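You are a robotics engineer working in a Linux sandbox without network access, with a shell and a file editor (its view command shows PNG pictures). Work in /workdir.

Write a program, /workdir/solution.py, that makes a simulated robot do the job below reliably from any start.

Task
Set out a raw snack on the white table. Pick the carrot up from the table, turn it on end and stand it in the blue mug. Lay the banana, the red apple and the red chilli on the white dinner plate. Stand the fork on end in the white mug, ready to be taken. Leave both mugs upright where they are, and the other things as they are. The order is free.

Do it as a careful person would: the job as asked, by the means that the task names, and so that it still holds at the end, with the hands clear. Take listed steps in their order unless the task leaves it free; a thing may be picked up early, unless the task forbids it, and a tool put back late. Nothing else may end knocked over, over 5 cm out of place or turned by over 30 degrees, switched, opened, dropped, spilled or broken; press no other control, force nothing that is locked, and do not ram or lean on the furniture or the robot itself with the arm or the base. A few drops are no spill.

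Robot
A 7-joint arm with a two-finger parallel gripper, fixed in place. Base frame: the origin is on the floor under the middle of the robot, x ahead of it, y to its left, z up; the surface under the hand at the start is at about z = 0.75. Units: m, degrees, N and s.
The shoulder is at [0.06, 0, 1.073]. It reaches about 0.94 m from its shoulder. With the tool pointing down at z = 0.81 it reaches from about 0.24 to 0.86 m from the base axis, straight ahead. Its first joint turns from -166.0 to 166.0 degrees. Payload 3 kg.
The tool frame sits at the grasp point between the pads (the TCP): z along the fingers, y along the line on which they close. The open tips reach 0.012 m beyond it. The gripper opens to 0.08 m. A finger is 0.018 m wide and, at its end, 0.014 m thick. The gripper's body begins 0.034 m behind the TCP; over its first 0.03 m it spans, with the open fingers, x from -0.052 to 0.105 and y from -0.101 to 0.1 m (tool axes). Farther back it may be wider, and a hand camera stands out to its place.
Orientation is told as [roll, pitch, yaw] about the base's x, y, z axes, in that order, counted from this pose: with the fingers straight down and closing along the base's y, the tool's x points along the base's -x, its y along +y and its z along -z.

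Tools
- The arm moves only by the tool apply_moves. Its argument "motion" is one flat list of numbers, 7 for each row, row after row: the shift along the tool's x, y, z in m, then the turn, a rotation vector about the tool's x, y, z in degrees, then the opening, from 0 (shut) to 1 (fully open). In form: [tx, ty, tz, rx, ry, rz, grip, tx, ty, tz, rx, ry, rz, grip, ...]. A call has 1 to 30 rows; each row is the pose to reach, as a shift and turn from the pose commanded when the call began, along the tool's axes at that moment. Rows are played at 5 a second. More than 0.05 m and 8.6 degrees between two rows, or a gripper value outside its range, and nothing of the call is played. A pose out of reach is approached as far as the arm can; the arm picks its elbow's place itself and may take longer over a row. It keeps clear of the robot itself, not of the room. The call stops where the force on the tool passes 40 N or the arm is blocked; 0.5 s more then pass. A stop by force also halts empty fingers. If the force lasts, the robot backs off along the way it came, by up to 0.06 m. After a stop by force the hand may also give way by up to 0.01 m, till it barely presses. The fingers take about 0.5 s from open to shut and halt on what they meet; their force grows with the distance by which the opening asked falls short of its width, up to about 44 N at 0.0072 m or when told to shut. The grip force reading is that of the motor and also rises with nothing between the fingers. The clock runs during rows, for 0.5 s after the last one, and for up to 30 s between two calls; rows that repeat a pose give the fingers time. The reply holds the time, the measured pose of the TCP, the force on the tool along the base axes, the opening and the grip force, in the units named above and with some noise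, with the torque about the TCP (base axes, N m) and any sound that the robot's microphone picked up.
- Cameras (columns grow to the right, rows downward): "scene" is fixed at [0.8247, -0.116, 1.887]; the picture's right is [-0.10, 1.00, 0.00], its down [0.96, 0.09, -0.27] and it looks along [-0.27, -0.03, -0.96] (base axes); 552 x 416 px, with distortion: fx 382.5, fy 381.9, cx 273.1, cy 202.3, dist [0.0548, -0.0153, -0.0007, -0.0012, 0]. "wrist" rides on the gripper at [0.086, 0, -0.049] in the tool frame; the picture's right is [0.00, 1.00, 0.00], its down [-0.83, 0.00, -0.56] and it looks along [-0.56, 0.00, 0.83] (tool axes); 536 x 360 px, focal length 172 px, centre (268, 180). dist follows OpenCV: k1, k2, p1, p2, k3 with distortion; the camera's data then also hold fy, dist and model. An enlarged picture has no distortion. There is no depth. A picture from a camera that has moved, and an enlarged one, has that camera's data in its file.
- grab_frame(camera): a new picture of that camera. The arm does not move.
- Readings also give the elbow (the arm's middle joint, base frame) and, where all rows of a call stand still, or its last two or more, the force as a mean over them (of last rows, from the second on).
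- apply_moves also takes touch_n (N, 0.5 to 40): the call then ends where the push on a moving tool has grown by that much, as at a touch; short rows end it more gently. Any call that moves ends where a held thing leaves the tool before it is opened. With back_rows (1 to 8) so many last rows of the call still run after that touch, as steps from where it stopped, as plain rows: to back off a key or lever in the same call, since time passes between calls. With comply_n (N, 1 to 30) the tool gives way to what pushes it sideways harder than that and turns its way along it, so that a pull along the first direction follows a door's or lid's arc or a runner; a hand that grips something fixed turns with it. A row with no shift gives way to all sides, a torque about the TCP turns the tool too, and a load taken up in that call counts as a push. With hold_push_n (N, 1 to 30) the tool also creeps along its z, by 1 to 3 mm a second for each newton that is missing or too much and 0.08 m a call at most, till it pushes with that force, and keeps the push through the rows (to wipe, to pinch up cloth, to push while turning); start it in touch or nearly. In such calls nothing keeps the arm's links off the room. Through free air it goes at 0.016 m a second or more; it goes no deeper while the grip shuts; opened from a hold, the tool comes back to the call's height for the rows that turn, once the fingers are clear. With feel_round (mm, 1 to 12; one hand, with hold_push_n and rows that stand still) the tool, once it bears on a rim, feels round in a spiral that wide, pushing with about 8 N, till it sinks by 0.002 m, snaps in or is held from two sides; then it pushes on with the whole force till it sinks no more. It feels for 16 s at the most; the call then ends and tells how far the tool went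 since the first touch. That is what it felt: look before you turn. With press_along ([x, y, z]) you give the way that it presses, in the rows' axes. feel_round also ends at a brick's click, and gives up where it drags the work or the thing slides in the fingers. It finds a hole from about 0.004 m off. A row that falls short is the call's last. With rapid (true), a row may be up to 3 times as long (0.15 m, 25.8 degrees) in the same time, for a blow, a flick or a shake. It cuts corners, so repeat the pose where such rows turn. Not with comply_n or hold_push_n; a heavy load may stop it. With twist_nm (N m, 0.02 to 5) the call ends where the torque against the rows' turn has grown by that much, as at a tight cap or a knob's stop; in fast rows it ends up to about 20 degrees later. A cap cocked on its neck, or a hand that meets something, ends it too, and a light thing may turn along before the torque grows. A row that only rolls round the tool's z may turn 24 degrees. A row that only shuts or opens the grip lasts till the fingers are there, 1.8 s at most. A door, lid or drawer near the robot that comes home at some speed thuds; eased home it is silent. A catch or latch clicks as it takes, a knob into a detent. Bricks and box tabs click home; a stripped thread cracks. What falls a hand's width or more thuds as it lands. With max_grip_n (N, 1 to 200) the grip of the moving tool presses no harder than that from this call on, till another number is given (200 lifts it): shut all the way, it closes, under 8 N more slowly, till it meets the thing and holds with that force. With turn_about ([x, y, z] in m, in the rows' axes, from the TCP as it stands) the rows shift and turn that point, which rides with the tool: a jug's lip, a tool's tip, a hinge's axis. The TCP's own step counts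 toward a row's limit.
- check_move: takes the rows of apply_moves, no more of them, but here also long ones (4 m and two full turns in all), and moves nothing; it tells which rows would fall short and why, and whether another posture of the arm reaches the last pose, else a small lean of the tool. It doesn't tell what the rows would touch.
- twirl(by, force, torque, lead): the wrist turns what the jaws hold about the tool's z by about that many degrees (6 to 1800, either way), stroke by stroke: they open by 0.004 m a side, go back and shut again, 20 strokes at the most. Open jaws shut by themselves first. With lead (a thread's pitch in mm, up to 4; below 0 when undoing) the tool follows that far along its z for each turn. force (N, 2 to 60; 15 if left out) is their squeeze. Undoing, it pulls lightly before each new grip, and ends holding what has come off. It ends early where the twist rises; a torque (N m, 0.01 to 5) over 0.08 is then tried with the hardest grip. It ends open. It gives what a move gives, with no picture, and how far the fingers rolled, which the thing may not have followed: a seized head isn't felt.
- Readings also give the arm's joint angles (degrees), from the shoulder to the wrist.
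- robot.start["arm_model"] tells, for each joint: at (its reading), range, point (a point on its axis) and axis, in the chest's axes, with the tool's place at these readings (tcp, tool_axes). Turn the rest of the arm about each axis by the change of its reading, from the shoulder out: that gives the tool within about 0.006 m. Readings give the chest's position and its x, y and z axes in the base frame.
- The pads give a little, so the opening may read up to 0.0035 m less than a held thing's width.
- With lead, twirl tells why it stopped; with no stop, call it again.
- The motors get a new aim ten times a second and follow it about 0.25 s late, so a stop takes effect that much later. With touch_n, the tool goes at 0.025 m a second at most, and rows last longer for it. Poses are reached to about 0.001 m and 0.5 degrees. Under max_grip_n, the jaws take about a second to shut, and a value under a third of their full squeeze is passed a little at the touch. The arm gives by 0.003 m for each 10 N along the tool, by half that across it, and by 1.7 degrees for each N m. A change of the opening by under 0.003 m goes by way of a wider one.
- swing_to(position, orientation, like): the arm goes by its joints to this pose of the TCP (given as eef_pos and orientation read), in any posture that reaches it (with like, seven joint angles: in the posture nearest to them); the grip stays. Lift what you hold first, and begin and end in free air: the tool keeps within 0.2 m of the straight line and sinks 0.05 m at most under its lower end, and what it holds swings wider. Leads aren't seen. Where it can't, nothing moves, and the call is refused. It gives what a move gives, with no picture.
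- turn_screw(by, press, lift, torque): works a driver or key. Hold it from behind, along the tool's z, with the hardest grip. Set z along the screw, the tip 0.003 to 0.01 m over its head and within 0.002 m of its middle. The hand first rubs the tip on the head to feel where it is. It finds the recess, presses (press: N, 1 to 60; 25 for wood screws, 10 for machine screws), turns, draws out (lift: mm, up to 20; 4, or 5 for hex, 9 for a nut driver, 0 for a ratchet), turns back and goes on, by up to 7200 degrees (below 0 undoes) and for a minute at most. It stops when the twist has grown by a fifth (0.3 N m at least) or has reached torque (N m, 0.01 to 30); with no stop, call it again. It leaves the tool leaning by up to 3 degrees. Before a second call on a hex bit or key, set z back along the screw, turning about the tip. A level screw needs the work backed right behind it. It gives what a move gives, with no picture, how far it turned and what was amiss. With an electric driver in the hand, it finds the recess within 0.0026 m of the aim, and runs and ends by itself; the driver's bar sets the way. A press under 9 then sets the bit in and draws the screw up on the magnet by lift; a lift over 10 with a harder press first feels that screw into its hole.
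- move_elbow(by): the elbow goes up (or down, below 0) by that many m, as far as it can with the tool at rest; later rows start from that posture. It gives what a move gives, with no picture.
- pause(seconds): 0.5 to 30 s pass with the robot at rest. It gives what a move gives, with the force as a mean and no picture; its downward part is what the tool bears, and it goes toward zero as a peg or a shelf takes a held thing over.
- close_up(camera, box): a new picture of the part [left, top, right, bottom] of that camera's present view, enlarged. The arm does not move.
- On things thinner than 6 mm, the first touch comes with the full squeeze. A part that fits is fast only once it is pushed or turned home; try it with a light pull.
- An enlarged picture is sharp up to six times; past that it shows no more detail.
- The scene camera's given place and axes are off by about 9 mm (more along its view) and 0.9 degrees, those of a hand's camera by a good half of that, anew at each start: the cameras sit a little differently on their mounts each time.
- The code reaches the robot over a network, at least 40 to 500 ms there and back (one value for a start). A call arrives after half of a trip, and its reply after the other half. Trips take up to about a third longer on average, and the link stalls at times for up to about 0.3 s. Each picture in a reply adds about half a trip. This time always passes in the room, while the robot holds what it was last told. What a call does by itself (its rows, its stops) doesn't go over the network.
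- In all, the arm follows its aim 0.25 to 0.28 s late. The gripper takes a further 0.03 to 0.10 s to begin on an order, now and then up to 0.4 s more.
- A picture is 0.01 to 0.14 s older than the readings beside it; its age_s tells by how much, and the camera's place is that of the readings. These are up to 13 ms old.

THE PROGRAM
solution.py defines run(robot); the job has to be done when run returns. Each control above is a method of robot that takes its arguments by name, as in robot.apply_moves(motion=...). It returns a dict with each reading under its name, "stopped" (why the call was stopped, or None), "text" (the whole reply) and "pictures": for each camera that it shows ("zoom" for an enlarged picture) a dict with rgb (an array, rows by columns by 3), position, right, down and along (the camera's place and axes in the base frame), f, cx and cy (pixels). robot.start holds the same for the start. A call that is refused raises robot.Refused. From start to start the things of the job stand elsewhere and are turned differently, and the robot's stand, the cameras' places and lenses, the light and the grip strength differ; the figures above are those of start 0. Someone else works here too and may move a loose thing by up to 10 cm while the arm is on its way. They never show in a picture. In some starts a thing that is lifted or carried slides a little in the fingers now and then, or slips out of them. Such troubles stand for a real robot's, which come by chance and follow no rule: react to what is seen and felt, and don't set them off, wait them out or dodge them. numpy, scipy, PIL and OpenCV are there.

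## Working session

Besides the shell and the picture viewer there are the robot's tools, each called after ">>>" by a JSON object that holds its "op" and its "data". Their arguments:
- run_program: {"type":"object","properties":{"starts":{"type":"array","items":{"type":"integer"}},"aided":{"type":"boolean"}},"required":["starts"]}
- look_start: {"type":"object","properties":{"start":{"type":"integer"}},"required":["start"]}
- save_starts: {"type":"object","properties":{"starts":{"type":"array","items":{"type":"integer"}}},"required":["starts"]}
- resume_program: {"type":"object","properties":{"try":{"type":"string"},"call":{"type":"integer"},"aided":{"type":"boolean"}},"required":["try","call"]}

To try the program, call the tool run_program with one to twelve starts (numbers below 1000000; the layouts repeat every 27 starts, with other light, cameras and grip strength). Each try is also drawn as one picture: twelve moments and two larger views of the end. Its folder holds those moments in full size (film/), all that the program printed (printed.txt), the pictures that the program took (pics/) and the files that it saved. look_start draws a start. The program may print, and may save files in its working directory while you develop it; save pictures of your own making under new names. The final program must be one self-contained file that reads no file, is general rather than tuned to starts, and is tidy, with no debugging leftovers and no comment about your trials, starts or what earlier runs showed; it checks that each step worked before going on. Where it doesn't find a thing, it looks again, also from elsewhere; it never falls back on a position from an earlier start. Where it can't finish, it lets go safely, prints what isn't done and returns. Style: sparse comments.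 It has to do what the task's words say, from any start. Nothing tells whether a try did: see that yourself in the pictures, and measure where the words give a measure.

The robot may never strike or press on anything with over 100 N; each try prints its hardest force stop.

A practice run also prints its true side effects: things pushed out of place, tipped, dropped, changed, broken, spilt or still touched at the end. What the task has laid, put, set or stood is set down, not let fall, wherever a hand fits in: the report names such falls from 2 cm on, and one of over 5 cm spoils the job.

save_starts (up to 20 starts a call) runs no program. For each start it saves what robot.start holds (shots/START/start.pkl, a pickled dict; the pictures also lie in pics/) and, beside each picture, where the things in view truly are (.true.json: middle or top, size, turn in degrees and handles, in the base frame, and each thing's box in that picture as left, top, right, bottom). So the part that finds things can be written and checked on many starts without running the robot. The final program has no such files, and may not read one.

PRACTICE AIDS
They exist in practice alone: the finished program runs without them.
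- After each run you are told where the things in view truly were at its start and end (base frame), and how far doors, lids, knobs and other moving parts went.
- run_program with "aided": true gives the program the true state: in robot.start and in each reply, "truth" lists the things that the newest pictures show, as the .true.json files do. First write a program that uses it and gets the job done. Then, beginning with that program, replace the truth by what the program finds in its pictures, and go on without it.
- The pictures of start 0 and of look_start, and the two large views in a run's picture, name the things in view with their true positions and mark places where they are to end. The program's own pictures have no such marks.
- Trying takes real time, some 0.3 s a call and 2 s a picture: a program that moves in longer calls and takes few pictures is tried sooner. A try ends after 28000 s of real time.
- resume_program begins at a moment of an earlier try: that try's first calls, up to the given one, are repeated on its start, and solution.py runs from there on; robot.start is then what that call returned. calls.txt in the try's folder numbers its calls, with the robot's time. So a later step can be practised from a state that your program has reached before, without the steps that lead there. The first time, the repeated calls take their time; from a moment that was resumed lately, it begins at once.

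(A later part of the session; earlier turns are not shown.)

```bash
cd /workdir && ls -la . dev && wc -l dev/p*.py && cat dev/build.sh dev/hooks.py dev/debug.py
```

```text
.:
total 104
drwxr-xr-x  8 agent agent  4096 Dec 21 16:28 .
drwxr-xr-x 22 root  root   4096 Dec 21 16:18 ..
drwxr-xr-x  2 agent agent  4096 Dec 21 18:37 dev
drwxr-xr-x  2 agent agent  4096 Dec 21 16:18 pics
drwxr-xr-x 24 agent agent  4096 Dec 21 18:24 runs
drwxr-xr-x 42 agent agent  4096 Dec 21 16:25 shots
-rw-r--r--  1 agent agent 72798 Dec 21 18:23 solution.py
drwxr-xr-x  3 agent agent  4096 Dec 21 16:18 start0
drwxr-xr-x  2 agent agent  4096 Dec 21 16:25 view

dev:
total 248
drwxr-xr-x 2 agent agent  4096 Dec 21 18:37 .
drwxr-xr-x 8 agent agent  4096 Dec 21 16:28 ..
-rwxr-xr-x 1 agent agent   295 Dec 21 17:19 build.sh
-rw-r--r-- 1 agent agent  2358 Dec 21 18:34 common.py
-rw-r--r-- 1 agent agent  1912 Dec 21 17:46 debug.py
-rw-r--r-- 1 agent agent  1131 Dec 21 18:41 hooks.py
-rw-r--r-- 1 agent agent  1127 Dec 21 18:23 hooks_full.py
-rw-r--r-- 1 agent agent  1799 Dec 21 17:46 lg.py
-rw-r--r-- 1 agent agent   618 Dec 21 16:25 montage.py
-rw-r--r-- 1 agent agent   922 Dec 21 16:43 offs.pkl
-rw-r--r-- 1 agent agent 16050 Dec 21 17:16 old_p3.txt
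-rw-r--r-- 1 agent agent  6161 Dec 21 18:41 p1_kin.py
-rw-r--r-- 1 agent agent  7893 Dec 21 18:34 p2_view.py
-rw-r--r-- 1 agent agent 20557 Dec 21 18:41 p3_find.py
-rw-r--r-- 1 agent agent  8577 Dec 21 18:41 p4_arm.py
-rw-r--r-- 1 agent agent 10963 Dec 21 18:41 p5_plan.py
-rw-r--r-- 1 agent agent 17124 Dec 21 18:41 p6_job.py
-rw-r--r-- 1 agent agent  1406 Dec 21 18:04 rp.py
-rw-r--r-- 1 agent agent   335 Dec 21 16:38 show.py
-rw-r--r-- 1 agent agent  2972 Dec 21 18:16 sm.py
-rw-r--r-- 1 agent agent   957 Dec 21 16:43 t_cal.py
-rw-r--r-- 1 agent agent   307 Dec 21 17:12 t_calfind.py
-rw-r--r-- 1 agent agent  1019 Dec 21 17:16 t_clut.py
-rw-r--r-- 1 agent agent   866 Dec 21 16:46 t_col.py
-rw-r--r-- 1 agent agent  1031 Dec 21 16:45 t_crop.py
-rw-r--r-- 1 agent agent   824 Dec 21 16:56 t_f2.py
-rw-r--r-- 1 agent agent  1331 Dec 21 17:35 t_f3.py
-rw-r--r-- 1 agent agent   791 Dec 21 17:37 t_f4.py
-rw-r--r-- 1 agent agent   779 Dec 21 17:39 t_f5.py
-rw-r--r-- 1 agent agent  1561 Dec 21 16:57 t_find.py
-rw-r--r-- 1 agent agent   976 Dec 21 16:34 t_kin.py
-rw-r--r-- 1 agent agent   736 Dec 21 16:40 t_mount.py
-rw-r--r-- 1 agent agent  1285 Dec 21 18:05 t_mug.py
-rw-r--r-- 1 agent agent  1521 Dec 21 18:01 t_p20.py
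-rw-r--r-- 1 agent agent   895 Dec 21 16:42 t_pad.py
-rw-r--r-- 1 agent agent  1494 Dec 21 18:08 t_plan.py
-rw-r--r-- 1 agent agent   535 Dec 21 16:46 t_pole.py
-rw-r--r-- 1 agent agent  1137 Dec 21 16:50 t_side.py
-rw-r--r-- 1 agent agent   509 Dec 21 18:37 t_slid.py
-rw-r--r-- 1 agent agent   866 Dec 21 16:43 t_st.py
-rw-r--r-- 1 agent agent   589 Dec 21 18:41 t_x.py
-rw-r--r-- 1 agent agent  3831 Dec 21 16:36 x2.py
-rw-r--r-- 1 agent agent  1486 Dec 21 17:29 x3.py
-rw-r--r-- 1 agent agent  1618 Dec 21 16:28 xlib.py
  144 dev/p1_kin.py
  169 dev/p2_view.py
  375 dev/p3_find.py
  174 dev/p4_arm.py
  182 dev/p5_plan.py
  354 dev/p6_job.py
 1398 total
#!/bin/bash
cd /workdir
if [ "$1" = final ]; then cat dev/p[1-6]_*.py > solution.py
else (cat dev/p[1-6]_*.py; echo; echo "_HOOKS = r'''"; cat dev/hooks.py; echo "'''"; cat dev/debug.py) > solution.py; fi
python3 -c "import ast;ast.parse(open('/workdir/solution.py').read())"; wc -l solution.py
_wrap(Job,'survey',lambda s,r:(_r(s.arm.camera_offset*1000,1),[n for n in NAMES if n not in s.table.known]))
_wrap(Job,'scan'); _wrap(Job,'scene',lambda *a:'')
_wrap(Table,'study',lambda s,r,si,n:(n,r and _r(r.centre),sorted(s.standing),[k for k in GOALS if s.in_place(k)][-1:]))
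_wrap(Job,'plan',lambda s,r,t,g:(t.name,'rev' if r.thing is not t else '' if r.goal else 'ASIDE','g',_r(r.grasp.cost,1),_r(r.grasp.p),'tilt',_tilt(r.grasp.R),int(r.grasp.group),'open',_r(r.grasp.opening),'end',_r(r.end.cost,1),_r(r.end.p),_tilt(r.end.R),np.int32(r.end.q).tolist()))
_wrap(Job,'drift',lambda s,r,t,g:(t.name,r is not None))
_wrap(Job,'pick',lambda s,r,t,g:(t.name,'w',s.arm.width,_r(g.width)))
_wrap(Job,'goal_stays',lambda s,r,g,e:(g.name,r))
_wrap(Job,'carry')
_wrap(Job,'lower',lambda s,r,*a:(_r(r,4),s.arm.width,s.arm.stopped is not None))
_wrap(Job,'lay');_wrap(Job,'stand');_wrap(Job,'let_go')
_wrap(Arm,'swing'); _wrap(Arm,'glide'); _wrap(Arm,'line'); _wrap(Arm,'grip'); _wrap(Arm,'release')
_lt=lies_there
def lies_there(v,t):
    r=_lt(v,t)
    if not r: print(f'[{len(_px.log)-1}] lies_there ({t.name}, False)')
    return r


import pickle as _pk, time as _tm, traceback as _tb, builtins as _bi
_out = []
def print(*a):
    with open('dbg.txt', 'a') as f: _bi.print(*a, file=f)
class _Proxy:
    def __init__(s, r): s.r = r; s.start = r.start; s.Refused = r.Refused; s.log = [('start', {}, r.start, '')]; s.t = 0; s.tag = ''
    def __getattr__(s, name):
        def call(**kw):
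            try: rep = getattr(s.r, name)(**kw)
            except s.Refused as e:
                print('   REFUSED', name, e); s.log.append((name, kw, str(e), s.tag)); raise
            s.log.append((name, kw, dict(rep, pictures={k: dict(v, rgb=None) for k, v in rep.get('pictures', {}).items()}), s.tag)); s.t = rep.get('time', s.t)
            if rep.get('stopped') and 'lower' not in s.tag: print(f'   [{len(s.log)-1}] t={s.t} STOP {s.tag} {rep["stopped"][:60]} p={rep["eef_pos"]} w={rep["grip_width"]} F={rep["force"]}')
            if 'sound' in rep['text'] or 'heard' in rep['text']: print(f'   [{len(s.log)-1}] t={s.t} SOUND', [l for l in rep['text'].split('\n') if 'sound' in l or 'heard' in l])
            return rep
        return call
def _wrap(cls, name, show=None):
    f = getattr(cls, name)
    def g(self, *a, **k):
        old = _px.tag; _px.tag = old + '/' + name; t0 = _tm.process_time()
        try: r = f(self, *a, **k)
        finally: _px.tag = old
        if show: print(f'[{len(_px.log)-1}] t={_px.t:.0f} cpu={_tm.process_time()-t0:.1f} {name}', show(self, r, *a))
        return r
    setattr(cls, name, g)
def _r(x, n=3): return np.round(np.asarray(x, float), n).tolist()
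def _tilt(R): return round(float(np.degrees(np.arccos(-R[2, 2]))))
exec(_HOOKS)
_run = run
def run(robot):
    global _px
    _px = _Proxy(robot)
    try: _run(_px)
    except Exception: print(_tb.format_exc()); _bi.print('CRASH', _tb.format_exc()[-300:])
    finally:
        if type(robot).__name__ != 'Replay': _pk.dump(_px.log, open('log.pkl', 'wb'))
```

```bash
cd /workdir && cat dev/p1_kin.py dev/p2_view.py
```

```text
from collections import namedtuple
from functools import partial
from types import SimpleNamespace

import cv2
import numpy as np
from scipy import ndimage
from scipy.optimize import least_squares
from scipy.spatial.transform import Rotation, Slerp

TABLE = 0.75
X, Y, UP = np.eye(3)
TOOL_DOWN = np.diag([-1.0, 1.0, -1.0])


# ---------------------------------------------------------------- geometry

def unit(v):
    return v / np.maximum(np.linalg.norm(v, axis=-1, keepdims=True), 1e-12)


def turn(axis, degrees):
    """Rotation matrices about one axis, one for each angle."""
    k = np.cross(np.eye(3), unit(np.asarray(axis, float)))
    a = np.radians(degrees)[..., None, None]
    return np.eye(3) + np.sin(a) * k + (1 - np.cos(a)) * (k @ k)


def apply(R, v):
    return (R @ v[..., None])[..., 0]


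def heading(v):
    return np.degrees(np.arctan2(v[..., 1], v[..., 0]))


def wrap(degrees):
    return (degrees + 180) % 360 - 180


def at_height(xy, z):
    xy = np.asarray(xy, float)[..., :2]
    return np.concatenate([xy, np.broadcast_to(z, xy.shape[:-1])[..., None]], -1)


def apart(a, b):
    """Level distance."""
    return np.linalg.norm(np.asarray(a)[..., :2] - np.asarray(b)[..., :2], axis=-1)


def combinations(*values):
    return [g.ravel() for g in np.meshgrid(*values, indexing="ij")]


SPHERE = unit(np.array(combinations(*[[-1.0, -0.4, 0.4, 1.0]] * 3)).T)


class Kinematics:
    """Batched forward and inverse kinematics from the robot's own arm model."""

    def __init__(self, start):
        model = start["arm_model"]
        chest, origin = np.array(start["chest axes"]).T, np.array(start["chest position"])
        self.zero = np.array(model["at"])
        self.low, self.high = np.array(model["range"]).T
        self.points = np.array(model["point"]) @ chest.T + origin
        self.axes = unit(np.array(model["axis"]) @ chest.T)
        self.tcp = chest @ model["tcp"] + origin
        self.tool = chest @ np.array(model["tool_axes"]).T
        self.shoulder = self.points[0]

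    def forward(self, q):
        """Tool place, tool axes, and a point on each joint axis with its direction."""
        R, t = np.tile(np.eye(3), (len(q), 1, 1)), np.zeros((len(q), 3))
        points, axes = [], []
        for j, (point, axis) in enumerate(zip(self.points, self.axes)):
            points.append(R @ point + t)
            axes.append(R @ axis)
            R = R @ turn(axis, q[:, j] - self.zero[j])
            t = points[-1] - R @ point
        return R @ self.tcp + t, R @ self.tool, np.stack(points, 1), np.stack(axes, 1)

    def links(self, q):
        """Balls round the elbow, the forearm and the wrist, which bulges to one side."""
        _, _, points, axes = self.forward(q)
        along, side, radius = np.array([[0, 0.4, 0.7, 1, 0.75, 1], [0, 0, 0, 0, 0.065, 0.075],
                                        [0.1, 0.085, 0.075, 0.07, 0.055, 0.06]])[..., None]
        centres = points[:, 3:4] + along * (points[:, 5:6] - points[:, 3:4]) + side * axes[:, 5:6]
        return np.concatenate([centres, np.tile(radius, (len(q), 1, 1))], 2)

    def stretch(self, p, R):
        """Least distance from the shoulder to the wrist, as a share of the arm's length."""
        length = np.linalg.norm(np.diff(self.points[[0, 3, 5]], axis=0), axis=1).sum()
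        hand = (self.tcp - self.points[5]) @ self.tool
        span = apply(np.swapaxes(R, 1, 2), p - self.shoulder)
        return np.hypot(np.hypot(span[:, 0], span[:, 1]) - np.hypot(*hand[:2]), span[:, 2] - hand[2]) / length

    def refine(self, p, R, q, steps=25, settle=0):
        """Damped least squares; the first `settle` steps also seek an easy, elbow-up posture."""
        q = q.copy()
        middle, half = (self.high + self.low) / 2, (self.high - self.low) / 2
        for step in range(steps + 1):
            now, axes_now, points, axes = self.forward(q)
            twist = Rotation.from_matrix(R @ axes_now.transpose(0, 2, 1)).as_rotvec()
            error = np.hstack([p - now, 0.2 * twist])
            if step == steps:
                return q, np.linalg.norm(error, axis=1) < 5e-4
            J = np.concatenate([np.cross(axes, now[:, None] - points), 0.2 * axes], 2)
            pull = np.zeros_like(q)
            if step < settle:
                pull = -0.5 * ((q - middle) / half) ** 9
                pull[:, 2] -= 0.3 * np.radians(q[:, 2])
            gram = J.transpose(0, 2, 1) @ J + np.eye(6) * (2e-3 if step < settle / 2 else 5e-5)
            rest = error - np.einsum("nji,nj->ni", J, pull)
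            dq = np.degrees(pull + (J @ np.linalg.solve(gram, rest[..., None]))[..., 0])
            dq /= np.maximum(1, np.abs(dq).max(1, keepdims=True) / 25)
            q = np.clip(q + dq, self.low + 2, self.high - 2)

    def seeds(self, p, R, wrist):
        q = np.tile([0.0, 15, 0, 100, wrist, 65, 0], (len(p), 1))
        q[:, 0] = heading(p - 0.2 * R[:, :, 2] - self.shoulder)
        _, axes_now, _, _ = self.forward(q)
        rel = axes_now.transpose(0, 2, 1) @ R
        roll = np.degrees(np.arctan2(rel[:, 1, 0] - rel[:, 0, 1], rel[:, 0, 0] + rel[:, 1, 1]))
        middle = (self.high[6] + self.low[6]) / 2
        q[:, 6] = middle + wrap(roll - middle)
        return q

    def strain(self, q):
        """Grows near joint limits, at full stretch, and with the elbow or wrist swung far."""
        margin = np.minimum(q - self.low, self.high - q)
        return (np.sum(np.clip(1 - margin / 20, 0, 1) ** 2, 1) * 3 + np.clip((50 - q[:, 3]) / 20, 0, 2) ** 2
                + (q[:, 2] / 70) ** 2 + (q[:, 4] / 140) ** 2 + np.clip((q[:, 5] - 135) / 15, 0, 9) ** 2
                + np.clip((-q[:, 1] - 45) / 20, 0, 9) ** 2)

    def inverse(self, p, R, wrists=(0,)):
        """The easiest posture for each pose, and its strain (infinite where there is none)."""
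        best, cost = np.zeros((len(p), 7)), np.full(len(p), np.inf)
        for wrist in wrists:
            q, ok = self.refine(p, R, self.seeds(p, R, wrist), steps=32, settle=20)
            strain = np.where(ok, self.strain(q), np.inf)
            best[strain < cost] = q[strain < cost]
            cost = np.minimum(cost, strain)
        return best, cost


# ---------------------------------------------------------------- pictures

CAMERA_PLACE = np.array([0.0859, 0.0, -0.0486])
CAMERA_AXES = turn([0, 1, 0], -34.2) @ turn(UP, 90.0)
PADS = np.array([[0.0, -0.0452, 0.003], [0.0, 0.0452, 0.003]])


class Grid:
    """A square of cells on the table; rows run along x and columns along y."""

    def __init__(self, centre, half, step):
        self.centre = np.array(centre[:2], float)
        self.step, self.n = step, int(round(2 * half / step)) + 1
        self.origin = self.centre - step * (self.n - 1) / 2

    def xy(self, cells):
        return self.origin + self.step * np.asarray(cells)

    def cells(self, xy):
        return (np.asarray(xy)[..., :2] - self.origin) / self.step

    def all(self):
        return self.xy(np.stack(np.indices((self.n, self.n)), -1))

    def read(self, image, xy):
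        i = np.clip(np.rint(self.cells(xy)).astype(int), 0, self.n - 1)
        return image[i[..., 0], i[..., 1]]


class View:
    """An undistorted picture, balanced so that the table is white, and its camera."""

    def __init__(self, picture, offset=np.zeros(6)):
        self.f, self.middle = picture["f"], np.array([picture["cx"], picture["cy"]]) - 0.5
        given = np.column_stack([picture[k] for k in ("right", "down", "along")])
        self.given = np.array(picture["position"], float), Rotation.from_matrix(given).as_matrix()
        self.correct(offset)
        rgb = np.asarray(picture["rgb"], np.float32)
        darkest = rgb.min(2)
        low, high = np.percentile(darkest, [70, 90])
        self.rgb = rgb / np.median(rgb[(darkest >= low) & (darkest <= high)], 0)
        self.usable = np.ones(darkest.shape, np.uint8)

    def correct(self, offset):
        """Shift and turn the camera from its given place, along its own axes."""
        position, axes = self.given
        self.position = position + axes @ offset[:3]
        self.axes = axes @ Rotation.from_rotvec(offset[3:]).as_matrix()

    def tool(self):
        """The tool's pose when this picture of the hand camera was taken."""
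        position, axes = self.given
        R = axes @ CAMERA_AXES.T
        return position - R @ CAMERA_PLACE, R

    def pixels(self, points):
        local = (points - self.position) @ self.axes
        return self.middle + self.f * local[..., :2] / np.maximum(local[..., 2:], 1e-3)

    def rays(self, pixels):
        return at_height((pixels - self.middle) / self.f, 1.0) @ self.axes.T

    def read(self, image, points):
        """An image's values where these points appear, and whether they are in view."""
        u, v = np.moveaxis(self.pixels(points), -1, 0)
        return ndimage.map_coordinates(image, [v, u], order=1), ndimage.map_coordinates(self.usable, [v, u], order=0) > 0

    def cover(self, bodies):
        """The pixels that convex bodies cover, each body given by points on it."""
        mask = np.zeros_like(self.usable)
        for pixels in np.clip(self.pixels(bodies), -5000, 5000).astype(np.int32):
            cv2.fillConvexPoly(mask, cv2.convexHull(pixels), 1)
        return mask > 0

    def flat(self, grid, z, image=None):
        """The picture as cast onto the level plane at height z, and where that is seen."""
        camera = np.array([[self.f, 0, self.middle[0]], [0, self.f, self.middle[1]], [0, 0, 1]])
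        plane = np.column_stack([[0, grid.step, 0], [grid.step, 0, 0], at_height(grid.origin, z) - self.position])
        warp, size = camera @ self.axes.T @ plane, (grid.n, grid.n)
        flat = cv2.warpPerspective(self.rgb if image is None else image, warp, size,
                                   flags=cv2.INTER_LINEAR | cv2.WARP_INVERSE_MAP, borderMode=cv2.BORDER_REPLICATE)
        return flat, cv2.warpPerspective(self.usable, warp, size, flags=cv2.WARP_INVERSE_MAP) > 0


def blur(image, sigma):
    return cv2.GaussianBlur(np.asarray(image, np.float32), (0, 0), sigma)


def disc(radius):
    return cv2.getStructuringElement(cv2.MORPH_ELLIPSE, (2 * int(round(radius)) + 1,) * 2)


def grow(mask, radius):
    return cv2.dilate(mask.astype(np.uint8), disc(radius)) > 0


def gradient(image):
    return np.stack([cv2.Sobel(image, cv2.CV_32F, 0, 1), cv2.Sobel(image, cv2.CV_32F, 1, 0)], -1) / 8


def track_features(views, grid, z):
    """Pixels at which marks of the first view appear in every view, with their weights."""
    flats = [v.flat(grid, z, v.rgb.mean(2)) for v in views]
    images = [np.clip(128 + 220 * (blur(f, 0.8) - blur(f, 12)), 0, 255).astype(np.uint8) for f, _ in flats]
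    inside = [~grow(~seen, 8) for _, seen in flats]
    marks = cv2.goodFeaturesToTrack(images[0], 500, 0.002, 6, mask=inside[0].astype(np.uint8), blockSize=7)
    slope = gradient(blur(images[0], 1))
    tensor = ndimage.uniform_filter(slope[..., None] * slope[..., None, :], (15, 15, 1, 1))
    tensor = grid.read(tensor, grid.xy(marks[:, 0, ::-1]))
    tensor /= np.trace(tensor, axis1=1, axis2=2)[:, None, None] + 2
    pixels, valid = [], []
    for view, image, seen in zip(views, images, inside):
        there, ok, _ = cv2.calcOpticalFlowPyrLK(images[0], image, marks, None, winSize=(15, 15), maxLevel=3)
        back, _, _ = cv2.calcOpticalFlowPyrLK(image, images[0], there, None, winSize=(15, 15), maxLevel=3)
        xy = grid.xy(there[:, 0, ::-1])
        valid.append((ok[:, 0] > 0) & (np.linalg.norm(back - marks, axis=2)[:, 0] < 0.7) & grid.read(seen, xy))
        pixels.append(view.pixels(at_height(xy, z)))
    keep = np.sum(valid, 0) >= 3
    weights = np.linalg.cholesky(tensor + 1e-3 * np.eye(2)).transpose(0, 2, 1) * np.array(valid)[..., None, None]
    return np.array(pixels)[:, keep], weights[:, keep]


def triangulate(views, pixels, weights):
    """Points that fit their rays best, and the weighted level distances that are left."""
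    rays = np.array([v.rays(px) for v, px in zip(views, pixels)])
    slopes = rays[..., :2] / rays[..., 2:]
    A = weights @ np.concatenate([np.broadcast_to(np.eye(2), slopes.shape + (2,)), -slopes[..., None]], -1)
    b = apply(A, np.array([v.position for v in views])[:, None])
    points = np.linalg.solve(np.einsum("vnij,vnik->njk", A, A), np.einsum("vnij,vni->nj", A, b)[..., None])[..., 0]
    return points, apply(A, points) - b


def pad_pixels(views):
    """Middles of the two dark pads, which alone stay dark in every view; None if unclear."""
    brightest = np.max([v.rgb.mean(2) for v in views], 0)
    labels, count = ndimage.label(ndimage.binary_opening(brightest < 0.48, disc(3)))
    areas = np.bincount(labels.ravel())[1:]
    if count < 2:
        return None
    largest = np.argsort(-areas)[:2]
    middles = np.array(ndimage.center_of_mass(labels > 0, labels, largest + 1))[:, ::-1]
    alike = areas[largest[1]] > 0.7 * areas[largest[0]] and abs(middles[0, 1] - middles[1, 1]) < 10
    return middles[np.argsort(middles[:, 0])] if alike else None


def mount_offset(views, centre):
    """How the hand camera truly sits, from views at several turns of the open hand; None if unclear."""
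    offset, spread = np.zeros(6), np.array([0.006] * 3 + [0.01] * 3)
    p, R = views[0].tool()
    pads, pads_seen = p + PADS @ R.T, pad_pixels(views)

    def misfit(scaled):
        for view in views:
            view.correct(scaled * spread)
        terms = [triangulate(views, pixels, weights)[1].ravel() / 4e-4, scaled]
        if pads_seen is not None:
            terms += [(views[0].pixels(pads) - pads_seen).ravel()] * 30
        return np.concatenate(terms)

    for scales in ((8, 2), (1, 0.5)):
        pixels, weights = track_features(views, Grid(centre, 0.42, 0.0015), TABLE + 0.02)
        if pixels.shape[1] < 20:
            return None
        for scale in scales:
            offset = least_squares(misfit, offset / spread, loss="cauchy", f_scale=scale).x * spread
    left = np.abs(misfit(offset / spread))
    return offset if np.median(left[left > 0]) < 1.5 else None
```

```bash
cd /workdir && cat dev/p3_find.py
```

```text
# ---------------------------------------------------------------- finding things

MUG_RADIUS, MUG_BORE, MUG_HEIGHT, MUG_FLOOR = 0.039, 0.034, 0.095, 0.010
PLATE_RADIUS = 0.134
PLATE_PROFILE = ([0.068, 0.084, 0.099, 0.114, 0.134], [0.0065, 0.0155, 0.0215, 0.0235, 0.025])
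APPLE_RADIUS, APPLE_HEIGHT = 0.0375, 0.066
BOWL, CUP = (0.0855, 0.07), (0.04, 0.105)  # rim radius and height
# Stations from the tines' points to the handle's end: distance, half width, height as it lies.
FORK = np.array([[0.0, 0.012, 0.027, 0.037, 0.057, 0.077, 0.097, 0.127, 0.157, 0.195],
                 [0.011, 0.0115, 0.012, 0.0125, 0.012, 0.005, 0.0035, 0.0043, 0.0053, 0.005],
                 [0.021, 0.011, 0.003, 0.003, 0.010, 0.014, 0.012, 0.008, 0.004, 0.003]])
# Hue range in degrees and least saturation.
TINTS = {"warm": (-25, 26, 0.33), "yellow": (48, 70, 0.26), "brown": (26, 70, 0.15), "blue": (-155, -120, 0.22)}
# Tint, hue range, length range and range of the greatest radius.
PRODUCE = {"banana": ("yellow", (50, 66), (0.12, 0.24), (0.012, 0.026)),
           "carrot": ("warm", (10.5, 23), (0.125, 0.2), (0.011, 0.022)),
           "chilli": ("warm", (-15, 10), (0.055, 0.13), (0.005, 0.014))}


class Thing:
    """A loose thing as a chain of balls."""

    def __init__(self, name, spine, radii):
        self.name, self.spine, self.radii = name, np.array(spine, float), np.array(radii, float)
        self.centre = np.average(self.spine, 0, self.radii ** 2)
        self.along = np.linalg.norm(self.spine - self.spine[0], axis=1)
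        self.thickness = np.minimum(self.radii, 0.002) if name == "fork" else self.radii

    def posts(self):
        """Upright, rounded cylinders that enclose it: x, y, core radius, core top, rounding."""
        return np.column_stack([self.spine[:, :2], self.radii - self.thickness, self.spine[:, 2], self.thickness])

    def shifted(self, shift):
        return Thing(self.name, self.spine + shift, self.radii)

    def reversed(self):
        return Thing(self.name, self.spine[::-1], self.radii[::-1])


class Mug:
    def __init__(self, name, xy, handle):
        self.name, self.centre, self.handle = name, at_height(xy, TABLE + MUG_HEIGHT), handle

    def posts(self):
        grip = [[*(self.centre + self.handle * r)[:2], 0.006, TABLE + top, 0.005]
                for r, top in ((0.047, 0.085), (0.058, 0.083), (0.069, 0.075))]
        return np.array([[*self.centre[:2], MUG_RADIUS, self.centre[2], 0.001]] + grip)


class Plate:
    name = "plate"

    def __init__(self, xy):
        self.centre = at_height(xy, TABLE + PLATE_PROFILE[1][-1])

    def posts(self):
        return np.zeros((0, 5))

    def floor(self, points):
        """Height of the plate, or of the table beside it, under these points."""
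        return TABLE + np.interp(apart(points, self.centre), *PLATE_PROFILE, right=0.0)


def tinted(view, tint):
    hue, saturation, value = cv2.split(cv2.cvtColor(blur(view.rgb, 0.6), cv2.COLOR_RGB2HSV))
    if tint == "dark":
        return np.float32(value < 0.45)
    low, high, least = TINTS[tint]
    return np.float32((wrap(hue) > low) & (wrap(hue) < high) & (saturation > least) & (value > 0.2))


def components(mask, least):
    labels, _ = ndimage.label(mask)
    return [labels == k + 1 for k in np.flatnonzero(np.bincount(labels.ravel())[1:] >= least)]


def summit(score, cell):
    """A peak's place between the cells."""
    i, j = np.clip(cell, 1, len(score) - 2)
    lines = score[i - 1:i + 2, j], score[i, j - 1:j + 2]
    return np.array([i, j]) + [np.clip((a - c) / (2 * (a - 2 * b + c) - 1e-9), -1, 1) for a, b, c in lines]


def greyness(rgb):
    """Brightness of what has no colour, and 0 elsewhere."""
    return np.where(np.ptp(rgb, axis=2) < 0.2, rgb.mean(2), 0).astype(np.float32)


def crispness(rgb):
    """Near 1 at sharp edges and fine marks, near 0 on plain ground and in soft shadows."""
    grey = rgb.mean(2)
    slope = np.linalg.norm(gradient(blur(grey, 0.6) - blur(grey, 2.0)), axis=-1)
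    return blur(slope / (slope + 0.02), 0.7)


def fork_points(places, angles, s, sides):
    """Points at stations along a lying fork and at offsets to its side, for each middle and heading."""
    local = np.array([[s - FORK[0, -1] / 2, side] for side in sides])
    spots = places[:, None, None] + np.moveaxis(turn(UP, angles)[:, None, :2, :2] @ local, 2, -1)
    return at_height(spots, TABLE + np.interp(s, FORK[0], FORK[2]))


def fork_edges(read, places, angles):
    """How well the fork's outline runs along sharp edges, with none just beside it or past its ends."""
    s = np.arange(-0.0145, 0.21, 0.003)
    half, within = np.interp(s, FORK[0], FORK[1]), (s > 0) & (s < FORK[0, -1])
    values, _ = read(fork_points(places, angles, s, [-0.85 * half, 0.85 * half, -half - 0.0035, half + 0.0035]))
    return ((values[:, :2] - values[:, 2:]).sum(1) * np.where(within, 1, -2)).mean(1)


def fork_fit(read, places, angles, spacing=0.004):
    """How well a wide head and a narrow handle stand out from plain flanks, and end where they should."""
    s = np.arange(-0.018, 0.214, spacing)
    half = np.interp(s, FORK[0], FORK[1])
    sides = [k * half + d for k, d in ((-0.7, 0), (0, 0), (0.7, 0), (-1, -0.003), (1, 0.003), (-1, -0.01), (1, 0.01))]
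    values, seen = read(fork_points(places, angles, s, sides))
    inside, near, far, seen = values[:, :3], values[:, 3:5], values[:, 5:], seen.all(1, keepdims=True)

    def mean(terms, part=True):
        """Mean over the seen stations of a part; a part that is mostly unseen counts for less."""
        return (terms * seen * part).sum(2) / np.maximum((seen * part).sum(2), 0.7 * np.sum(part & np.isfinite(s)))

    contrast = np.minimum(np.abs(inside[:, :, None] - far[:, None]).min(2) / 0.14, 1)
    contrast *= np.clip((inside.min(1, keepdims=True) - 0.1) / 0.2, 0, 1)
    head = mean(contrast, (s > 0) & (s < 0.062)).min(1)
    handle = mean(contrast, (s > 0.075) & (s < FORK[0, -1])).mean(1)
    beyond = mean(contrast, (s < 0) | (s > FORK[0, -1])).mean(1)
    rough = mean(np.minimum(np.abs(near - far) / 0.3, 1)).mean(1)
    dim = np.maximum(mean(0.72 - far).mean(1), 0)
    return 0.6 * np.minimum(head, handle) + 0.4 * np.maximum(head, handle) - 0.4 * beyond - 0.7 * rough - 2 * dim


def lies_there(view, thing):
    """Whether a view from close by, which may show only a part of a long thing, fits it better than if it had slid along."""
    shifts, axis = np.arange(-0.1, 0.101, 0.005), unit(at_height(thing.spine[-1] - thing.spine[0], 0))
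    if thing.name == "fork":
        along, across, swing = combinations(shifts, np.linspace(-0.004, 0.004, 9), np.linspace(-3, 3, 7))
        places = (thing.spine[0] + thing.spine[-1]) / 2 + np.outer(along, axis) + np.outer(across, np.cross(UP, axis))
        marks = crispness(view.rgb) * view.usable
        scores = fork_edges(partial(view.read, marks), places[:, :2], heading(axis) + swing).reshape(len(shifts), -1).max(1)
    else:
        marks = tinted(view, PRODUCE[thing.name][0]) * view.usable > 0
        balls = thing.spine[:, None] + thing.radii[:, None, None] * SPHERE
        covers = [view.cover(balls + shift * axis) & (view.usable > 0) for shift in shifts]
        scores = np.array([(cover & marks).sum() / max((cover | marks).sum(), 1) for cover in covers])
    return scores[np.abs(shifts) < 0.011].max() > max(scores.max() - 0.12, 0.25)


class Sight:
    """What one or more views show of a square of the table."""

    def __init__(self, views, centre, wide=False):
        self.views, self.wide, self.masks = views, wide, {}
        self.grid = Grid(centre, 0.7, 0.002) if wide else Grid(centre, 0.27, 0.0015)

    def layers(self, z, tint=None):
        if tint and tint not in self.masks:
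            self.masks[tint] = [tinted(v, tint) for v in self.views]
        images = self.masks[tint] if tint else [None] * len(self.views)
        flats, seen = zip(*[v.flat(self.grid, z, i) for v, i in zip(self.views, images)])
        return np.array(flats), np.array(seen)

    def share(self, z, tint):
        flats, seen = self.layers(z, tint)
        return (flats * seen).sum(0) / np.maximum(seen.sum(0), 1)

    def merged(self, z):
        flats, seen = self.layers(z)
        return (flats * seen[..., None]).sum(0) / np.maximum(seen.sum(0), 1)[..., None]

    def find(self, name):
        if name in PRODUCE:
            return self.produce(name)
        if name.endswith("mug"):
            return self.mug(name)
        return {"plate": self.plate, "apple": self.apple, "fork": self.fork}[name]()

    def hue(self, mask, z):
        flats, seen = self.layers(z)
        colour = np.median(flats[seen & mask], 0)
        return wrap(cv2.cvtColor(colour[None, None], cv2.COLOR_RGB2HSV)[0, 0, 0])

    def whole(self, mask, z):
        """Whether a patch lies in full view, not cut off by the edge of what is seen."""
        seen = np.pad(self.layers(z, "warm")[1].any(0)[1:-1, 1:-1], 1)
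        return seen[grow(mask, 2)].all()

    def balls(self, z):
        warm = ndimage.binary_fill_holes(self.share(z, "warm") > 0.5)
        return cv2.morphologyEx(warm.astype(np.uint8), cv2.MORPH_OPEN, disc(0.024 / self.grid.step)) > 0

    def apple(self):
        z = TABLE + APPLE_HEIGHT / 2 + 0.003
        for patch in components(self.balls(z), np.pi * (0.028 / self.grid.step) ** 2):
            radius = self.grid.step * np.sqrt(patch.sum() / np.pi)
            if radius < 0.048 and self.hue(patch, z) < 13 and self.whole(patch, z):
                xy = self.grid.xy(np.argwhere(patch).mean(0))
                return Thing("apple", [at_height(xy, TABLE + APPLE_HEIGHT / 2)], [APPLE_RADIUS])
        return None

    def produce(self, name):
        """The banana, carrot or chilli, its spine running from the thicker end to the thinner."""
        tint, hues, lengths, radii = PRODUCE[name]
        z, step = TABLE + np.mean(radii) - 0.001, self.grid.step
        mask = self.share(z, tint) > 0.5
        if tint == "warm":
            mask &= ~grow(self.balls(z), 0.002 / step)
        mask = ndimage.binary_fill_holes(ndimage.binary_closing(mask, disc(0.002 / step)))
        for patch in sorted(components(mask, 4e-4 / step ** 2), key=np.sum, reverse=True):
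            points, depth = self.grid.xy(np.argwhere(patch)), ndimage.distance_transform_edt(patch) * step
            along = points @ np.linalg.eigh(np.cov(points.T))[1][:, 1]
            if not (lengths[0] < np.ptp(along) < lengths[1] and radii[0] < depth.max() < radii[1]
                    and hues[0] < self.hue(patch, z) < hues[1] and self.whole(patch, z)):
                continue
            along = along if np.median(along) < (along.max() + along.min()) / 2 else -along
            stations = np.linspace(along.min() + 0.003, along.max() - 0.003, int(np.ptp(along) / 0.008))
            spine = np.array([points[np.abs(along - s) < 0.004].mean(0) for s in stations])
            thick = np.maximum(ndimage.map_coordinates(depth, self.grid.cells(spine).T, order=1), 0.003)
            return Thing(name, at_height(spine, TABLE + thick), thick)
        return None

    def edge_field(self, z):
        """Direction of the edges at a height, as doubled angles, whatever their contrast."""
        flats, seen = self.layers(z)
        fields = []
        for flat, inside in zip(flats, seen):
            gx, gy = np.moveaxis(gradient(blur(flat, 0.0011 / self.grid.step)), -1, 0) * 0.001 / self.grid.step
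            strength = (gx * gx + gy * gy).sum(2) + 3 * 0.004 ** 2
            fields.append(np.array([(gx * gx - gy * gy).sum(2), 2 * (gx * gy).sum(2)]) / strength * ~grow(~inside, 2))
        return np.float32(np.sum(fields, 0) / max(seen.sum(0).max(), 1))

    def rings(self, field, radius, width):
        """Places where the edges run round a circle of this radius, best first, with their scores."""
        ring = Grid([0, 0], self.grid.step * int((radius + 3 * width) / self.grid.step), self.grid.step).all()
        weight = np.exp(-0.5 * ((np.linalg.norm(ring, axis=-1) - radius) / width) ** 2)
        angle = 2 * np.radians(heading(ring))
        score = sum(cv2.filter2D(f, -1, np.float32(k * weight / weight.sum()), borderType=cv2.BORDER_CONSTANT)
                    for f, k in zip(field, (np.cos(angle), np.sin(angle))))
        peaks = np.argwhere((score == ndimage.maximum_filter(score, int(0.05 / self.grid.step))) & (score > 0.1))
        return sorted(((score[tuple(c)], self.grid.xy(summit(score, c))) for c in peaks), key=lambda s: -s[0])

    def plate(self):
        rings = self.rings(self.edge_field(TABLE + PLATE_PROFILE[1][-1]), PLATE_RADIUS, 0.002)
        return Plate(rings[0][1]) if rings and rings[0][0] > 0.25 else None

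    def around(self, image, xy, *radii):
        return self.grid.read(image, xy + np.multiply.outer(radii, turn(UP, np.arange(0.0, 360, 6))[:, :2, 0]))

    def hollows(self, radius, z):
        """Middles of bright rims of this size that run round a plain, darker hollow."""
        flat = self.merged(z)
        for score, xy in self.rings(self.edge_field(z), radius, 0.0022)[:12]:
            rim = self.around(flat, xy, radius - 0.001, radius, radius + 0.001).min(2).max(0)
            inner = self.around(flat, xy, radius - 0.0055, radius - 0.0045).mean((0, 2))
            red, green, blue = np.moveaxis(self.around(flat, xy, 0.01, 0.02, 0.03), -1, 0)
            plain = np.mean((np.abs(green - blue) < 0.1) & (np.abs(red - green) < 0.2))
            if score > 0.45 and np.median(rim) > 0.62 and np.median(rim - inner) > 0.05 and plain > 0.45:
                yield xy

    def mugs(self):
        return self.hollows(MUG_RADIUS - 0.0025, TABLE + MUG_HEIGHT)

    def mug(self, name):
        z = TABLE + MUG_HEIGHT - 0.006
        blue = self.share(z, "blue")
        for xy in self.mugs():
            handle = self.handle(xy)
            wall = self.around(blue, xy, 0.039, 0.041, 0.043, 0.045)
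            grip = self.grid.read(blue, xy + np.outer([0.048, 0.054, 0.06, 0.066], handle[:2])).mean()
            if wall.mean() < 0.7 and name == ("blue mug" if grip > 0.45 or wall.max(0).mean() > 0.08 else "white mug"):
                return Mug(name, xy, handle)
        return None

    def handle(self, xy):
        """The way that a mug's handle points: two parallel edges running outward."""
        angles = np.arange(0.0, 360, 3)
        out, side = combinations(np.arange(0.046, 0.068, 0.002), [-0.007, -0.006, 0.006, 0.007])
        spots = xy + (turn(UP, angles)[:, :2, :2] @ np.array([out, side])).transpose(0, 2, 1)
        cos, sin = (self.grid.read(f, spots).mean(1) for f in self.edge_field(TABLE + 0.08))
        score = -cos * np.cos(np.radians(2 * angles)) - sin * np.sin(np.radians(2 * angles))
        return turn(UP, angles[ndimage.uniform_filter1d(score, 3, mode="wrap").argmax()])[:, 0]

    def fork(self):
        """A rough search on the level plane, then a close fit of the fork's shape in each view."""
        step, stride = self.grid.step, int(round(0.003 / self.grid.step))
        rough = blur(np.pad(greyness(self.merged(TABLE + 0.009))[1:-1, 1:-1], 1), 0.0016 / step)
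        around = cv2.morphologyEx(rough, cv2.MORPH_CLOSE, disc(0.012 / step))
        likely = (around - rough > 0.05) & (around > 0.65) & (rough > 0.25)
        places = self.grid.xy(np.argwhere(likely[::stride, ::stride]) * stride)
        if not len(places):
            return None

        def on_plane(points):
            return self.grid.read(rough, points), self.grid.read(rough, points) > 0

        scores = np.array([fork_fit(on_plane, places, np.full(1, a), 0.0116) for a in np.arange(0.0, 360, 4)])
        left, fits = scores.max(0), []
        while len(fits) < 5 and (not fits or left.max() > scores.max() - 0.15):
            k = left.argmax()
            left[apart(places, places[k]) < 0.02] = -9
            fits.append(self.fork_near(places[k], 4.0 * scores[:, k].argmax()))
        score, fork = max(fits, key=lambda fit: fit[0])
        return fork if score > (0.5 if self.wide else 0.68) else None

    def fork_near(self, xy, angle):
        """The fork that fits best near a middle and a heading, with its score."""
        def climb(fit, images, xy, angle):
            for reach in (1, 0.5, 0.25):
                along, across, swing = combinations(*[np.linspace(-r, r, n) * reach for r, n in ((0.016, 9), (0.004, 5), (2.5, 5))])
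                tried = xy + np.column_stack([along, across]) @ turn(UP, angle)[:2, :2].T
                fits = [fit(partial(view.read, image), tried, angle + swing) for view, image in zip(self.views, images)]
                score = np.mean(sorted(fits, key=np.max)[len(fits) // 4:], 0)
                xy, angle = tried[score.argmax()], angle + swing[score.argmax()]
            return score.max(), xy, angle

        score, xy, angle = climb(fork_fit, [blur(greyness(view.rgb), 0.6) for view in self.views], xy, angle)
        crisp = [crispness(view.rgb) for view in self.views]
        edges, xy, angle = climb(fork_edges, crisp, xy, angle)
        s = np.linspace(0, FORK[0, -1], 27)
        half = np.interp(s, FORK[0], FORK[1])
        lines = fork_points(xy[None], np.array([angle]), s, [0 * half, -0.7 * half, 0.7 * half])[0]
        tines = np.mean([view.read(marks, lines[:, 1:6])[0].mean(1).min() for view, marks in zip(self.views, crisp)])
        plain_head = 0 if self.wide else max(0.35 - tines, 0)
        return score + edges - 2 * plain_head, Thing("fork", lines[0], half)

    def standing(self, name, mug):
        """Whether the carrot's colour or the fork's bright tines show deep in a mug."""
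        out, bearing = combinations(np.arange(0.002, 0.019, 0.002), np.arange(0.0, 360, 10))
        points = at_height(mug.centre + out[:, None] * turn(UP, bearing)[:, :, 0], TABLE + MUG_FLOOR + 0.01)
        shares = []
        for view in self.views:
            streaks = cv2.morphologyEx(blur(view.rgb.mean(2), 0.6), cv2.MORPH_TOPHAT, disc(4))
            marks = tinted(view, "warm") if name == "carrot" else np.minimum(streaks / 0.1, 1)
            shares.append(np.average(view.read(marks, points)[0], weights=out))
        return np.mean(shares) > 0.33

    def bare(self, points):
        """Whether plain, white table shows round these points."""
        flat = self.merged(TABLE)
        return self.grid.read(~grow((flat.min(2) < 0.68) | (np.ptp(flat, axis=2) > 0.15), 0.02 / self.grid.step), points)

    def clutter(self):
        """Posts for the bowl, the paper cup and whatever is coloured."""
        posts = [[*xy, CUP[0] + 0.002, TABLE + CUP[1], 0.003] for xy in self.hollows(CUP[0], TABLE + CUP[1])]
        dark = self.share(TABLE + BOWL[1], "dark")
        for score, xy in self.rings(self.edge_field(TABLE + BOWL[1] - 0.002), BOWL[0], 0.002)[:1]:
            if score > 0.3 and self.around(dark, xy, 0.06, 0.07, 0.08).mean() > 0.5:
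                posts.append([*xy, BOWL[0] - 0.002, TABLE + BOWL[1] - 0.002, 0.003])
        for tint in ("brown", "warm", "blue"):
            posts += self.lumps(tint)
        return np.array(posts).reshape(-1, 5)

    def lumps(self, tint):
        """Posts for patches of a tint; each one is widest at the level where the views agree on its outline."""
        levels, step, posts = np.arange(0.002, 0.06, 0.003), self.grid.step, []
        layers = [self.layers(TABLE + z, tint) for z in levels]
        votes = np.array([((flats > 0.5) & seen).sum(0) for flats, seen in layers])
        voters = np.array([seen.sum(0) for _, seen in layers])
        solid, claimed = (votes == voters) & (votes > 0), (votes > 0) & (voters > 1)
        core = cv2.morphologyEx(np.uint8((solid & claimed).any(0)), cv2.MORPH_OPEN, disc(0.005 / step))
        for patch in components(core, 3e-4 / step ** 2):
            near = grow(patch, 0.01 / step)
            k = np.argmax((solid & claimed)[:, near].sum(1) / np.maximum(claimed[:, near].sum(1), 1))
            labels, _ = ndimage.label(solid[k])
            outline = ndimage.binary_fill_holes(grow(np.isin(labels, labels[patch & solid[k]]), 0.003 / step))
            depth = ndimage.distance_transform_edt(outline) * step
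            dome, left = min(levels[k] + 0.005, depth.max()), depth.copy()
            while left.max() > max(0.004, 0.5 * depth.max()):
                cell = np.unravel_index(left.argmax(), left.shape)
                rounding = min(dome, depth[cell])
                posts.append([*self.grid.xy(cell), depth[cell] - rounding, TABLE + levels[k] + 0.003, rounding])
                cv2.circle(left, cell[::-1], int(depth[cell] / step * 0.7), 0, -1)
        return posts
```

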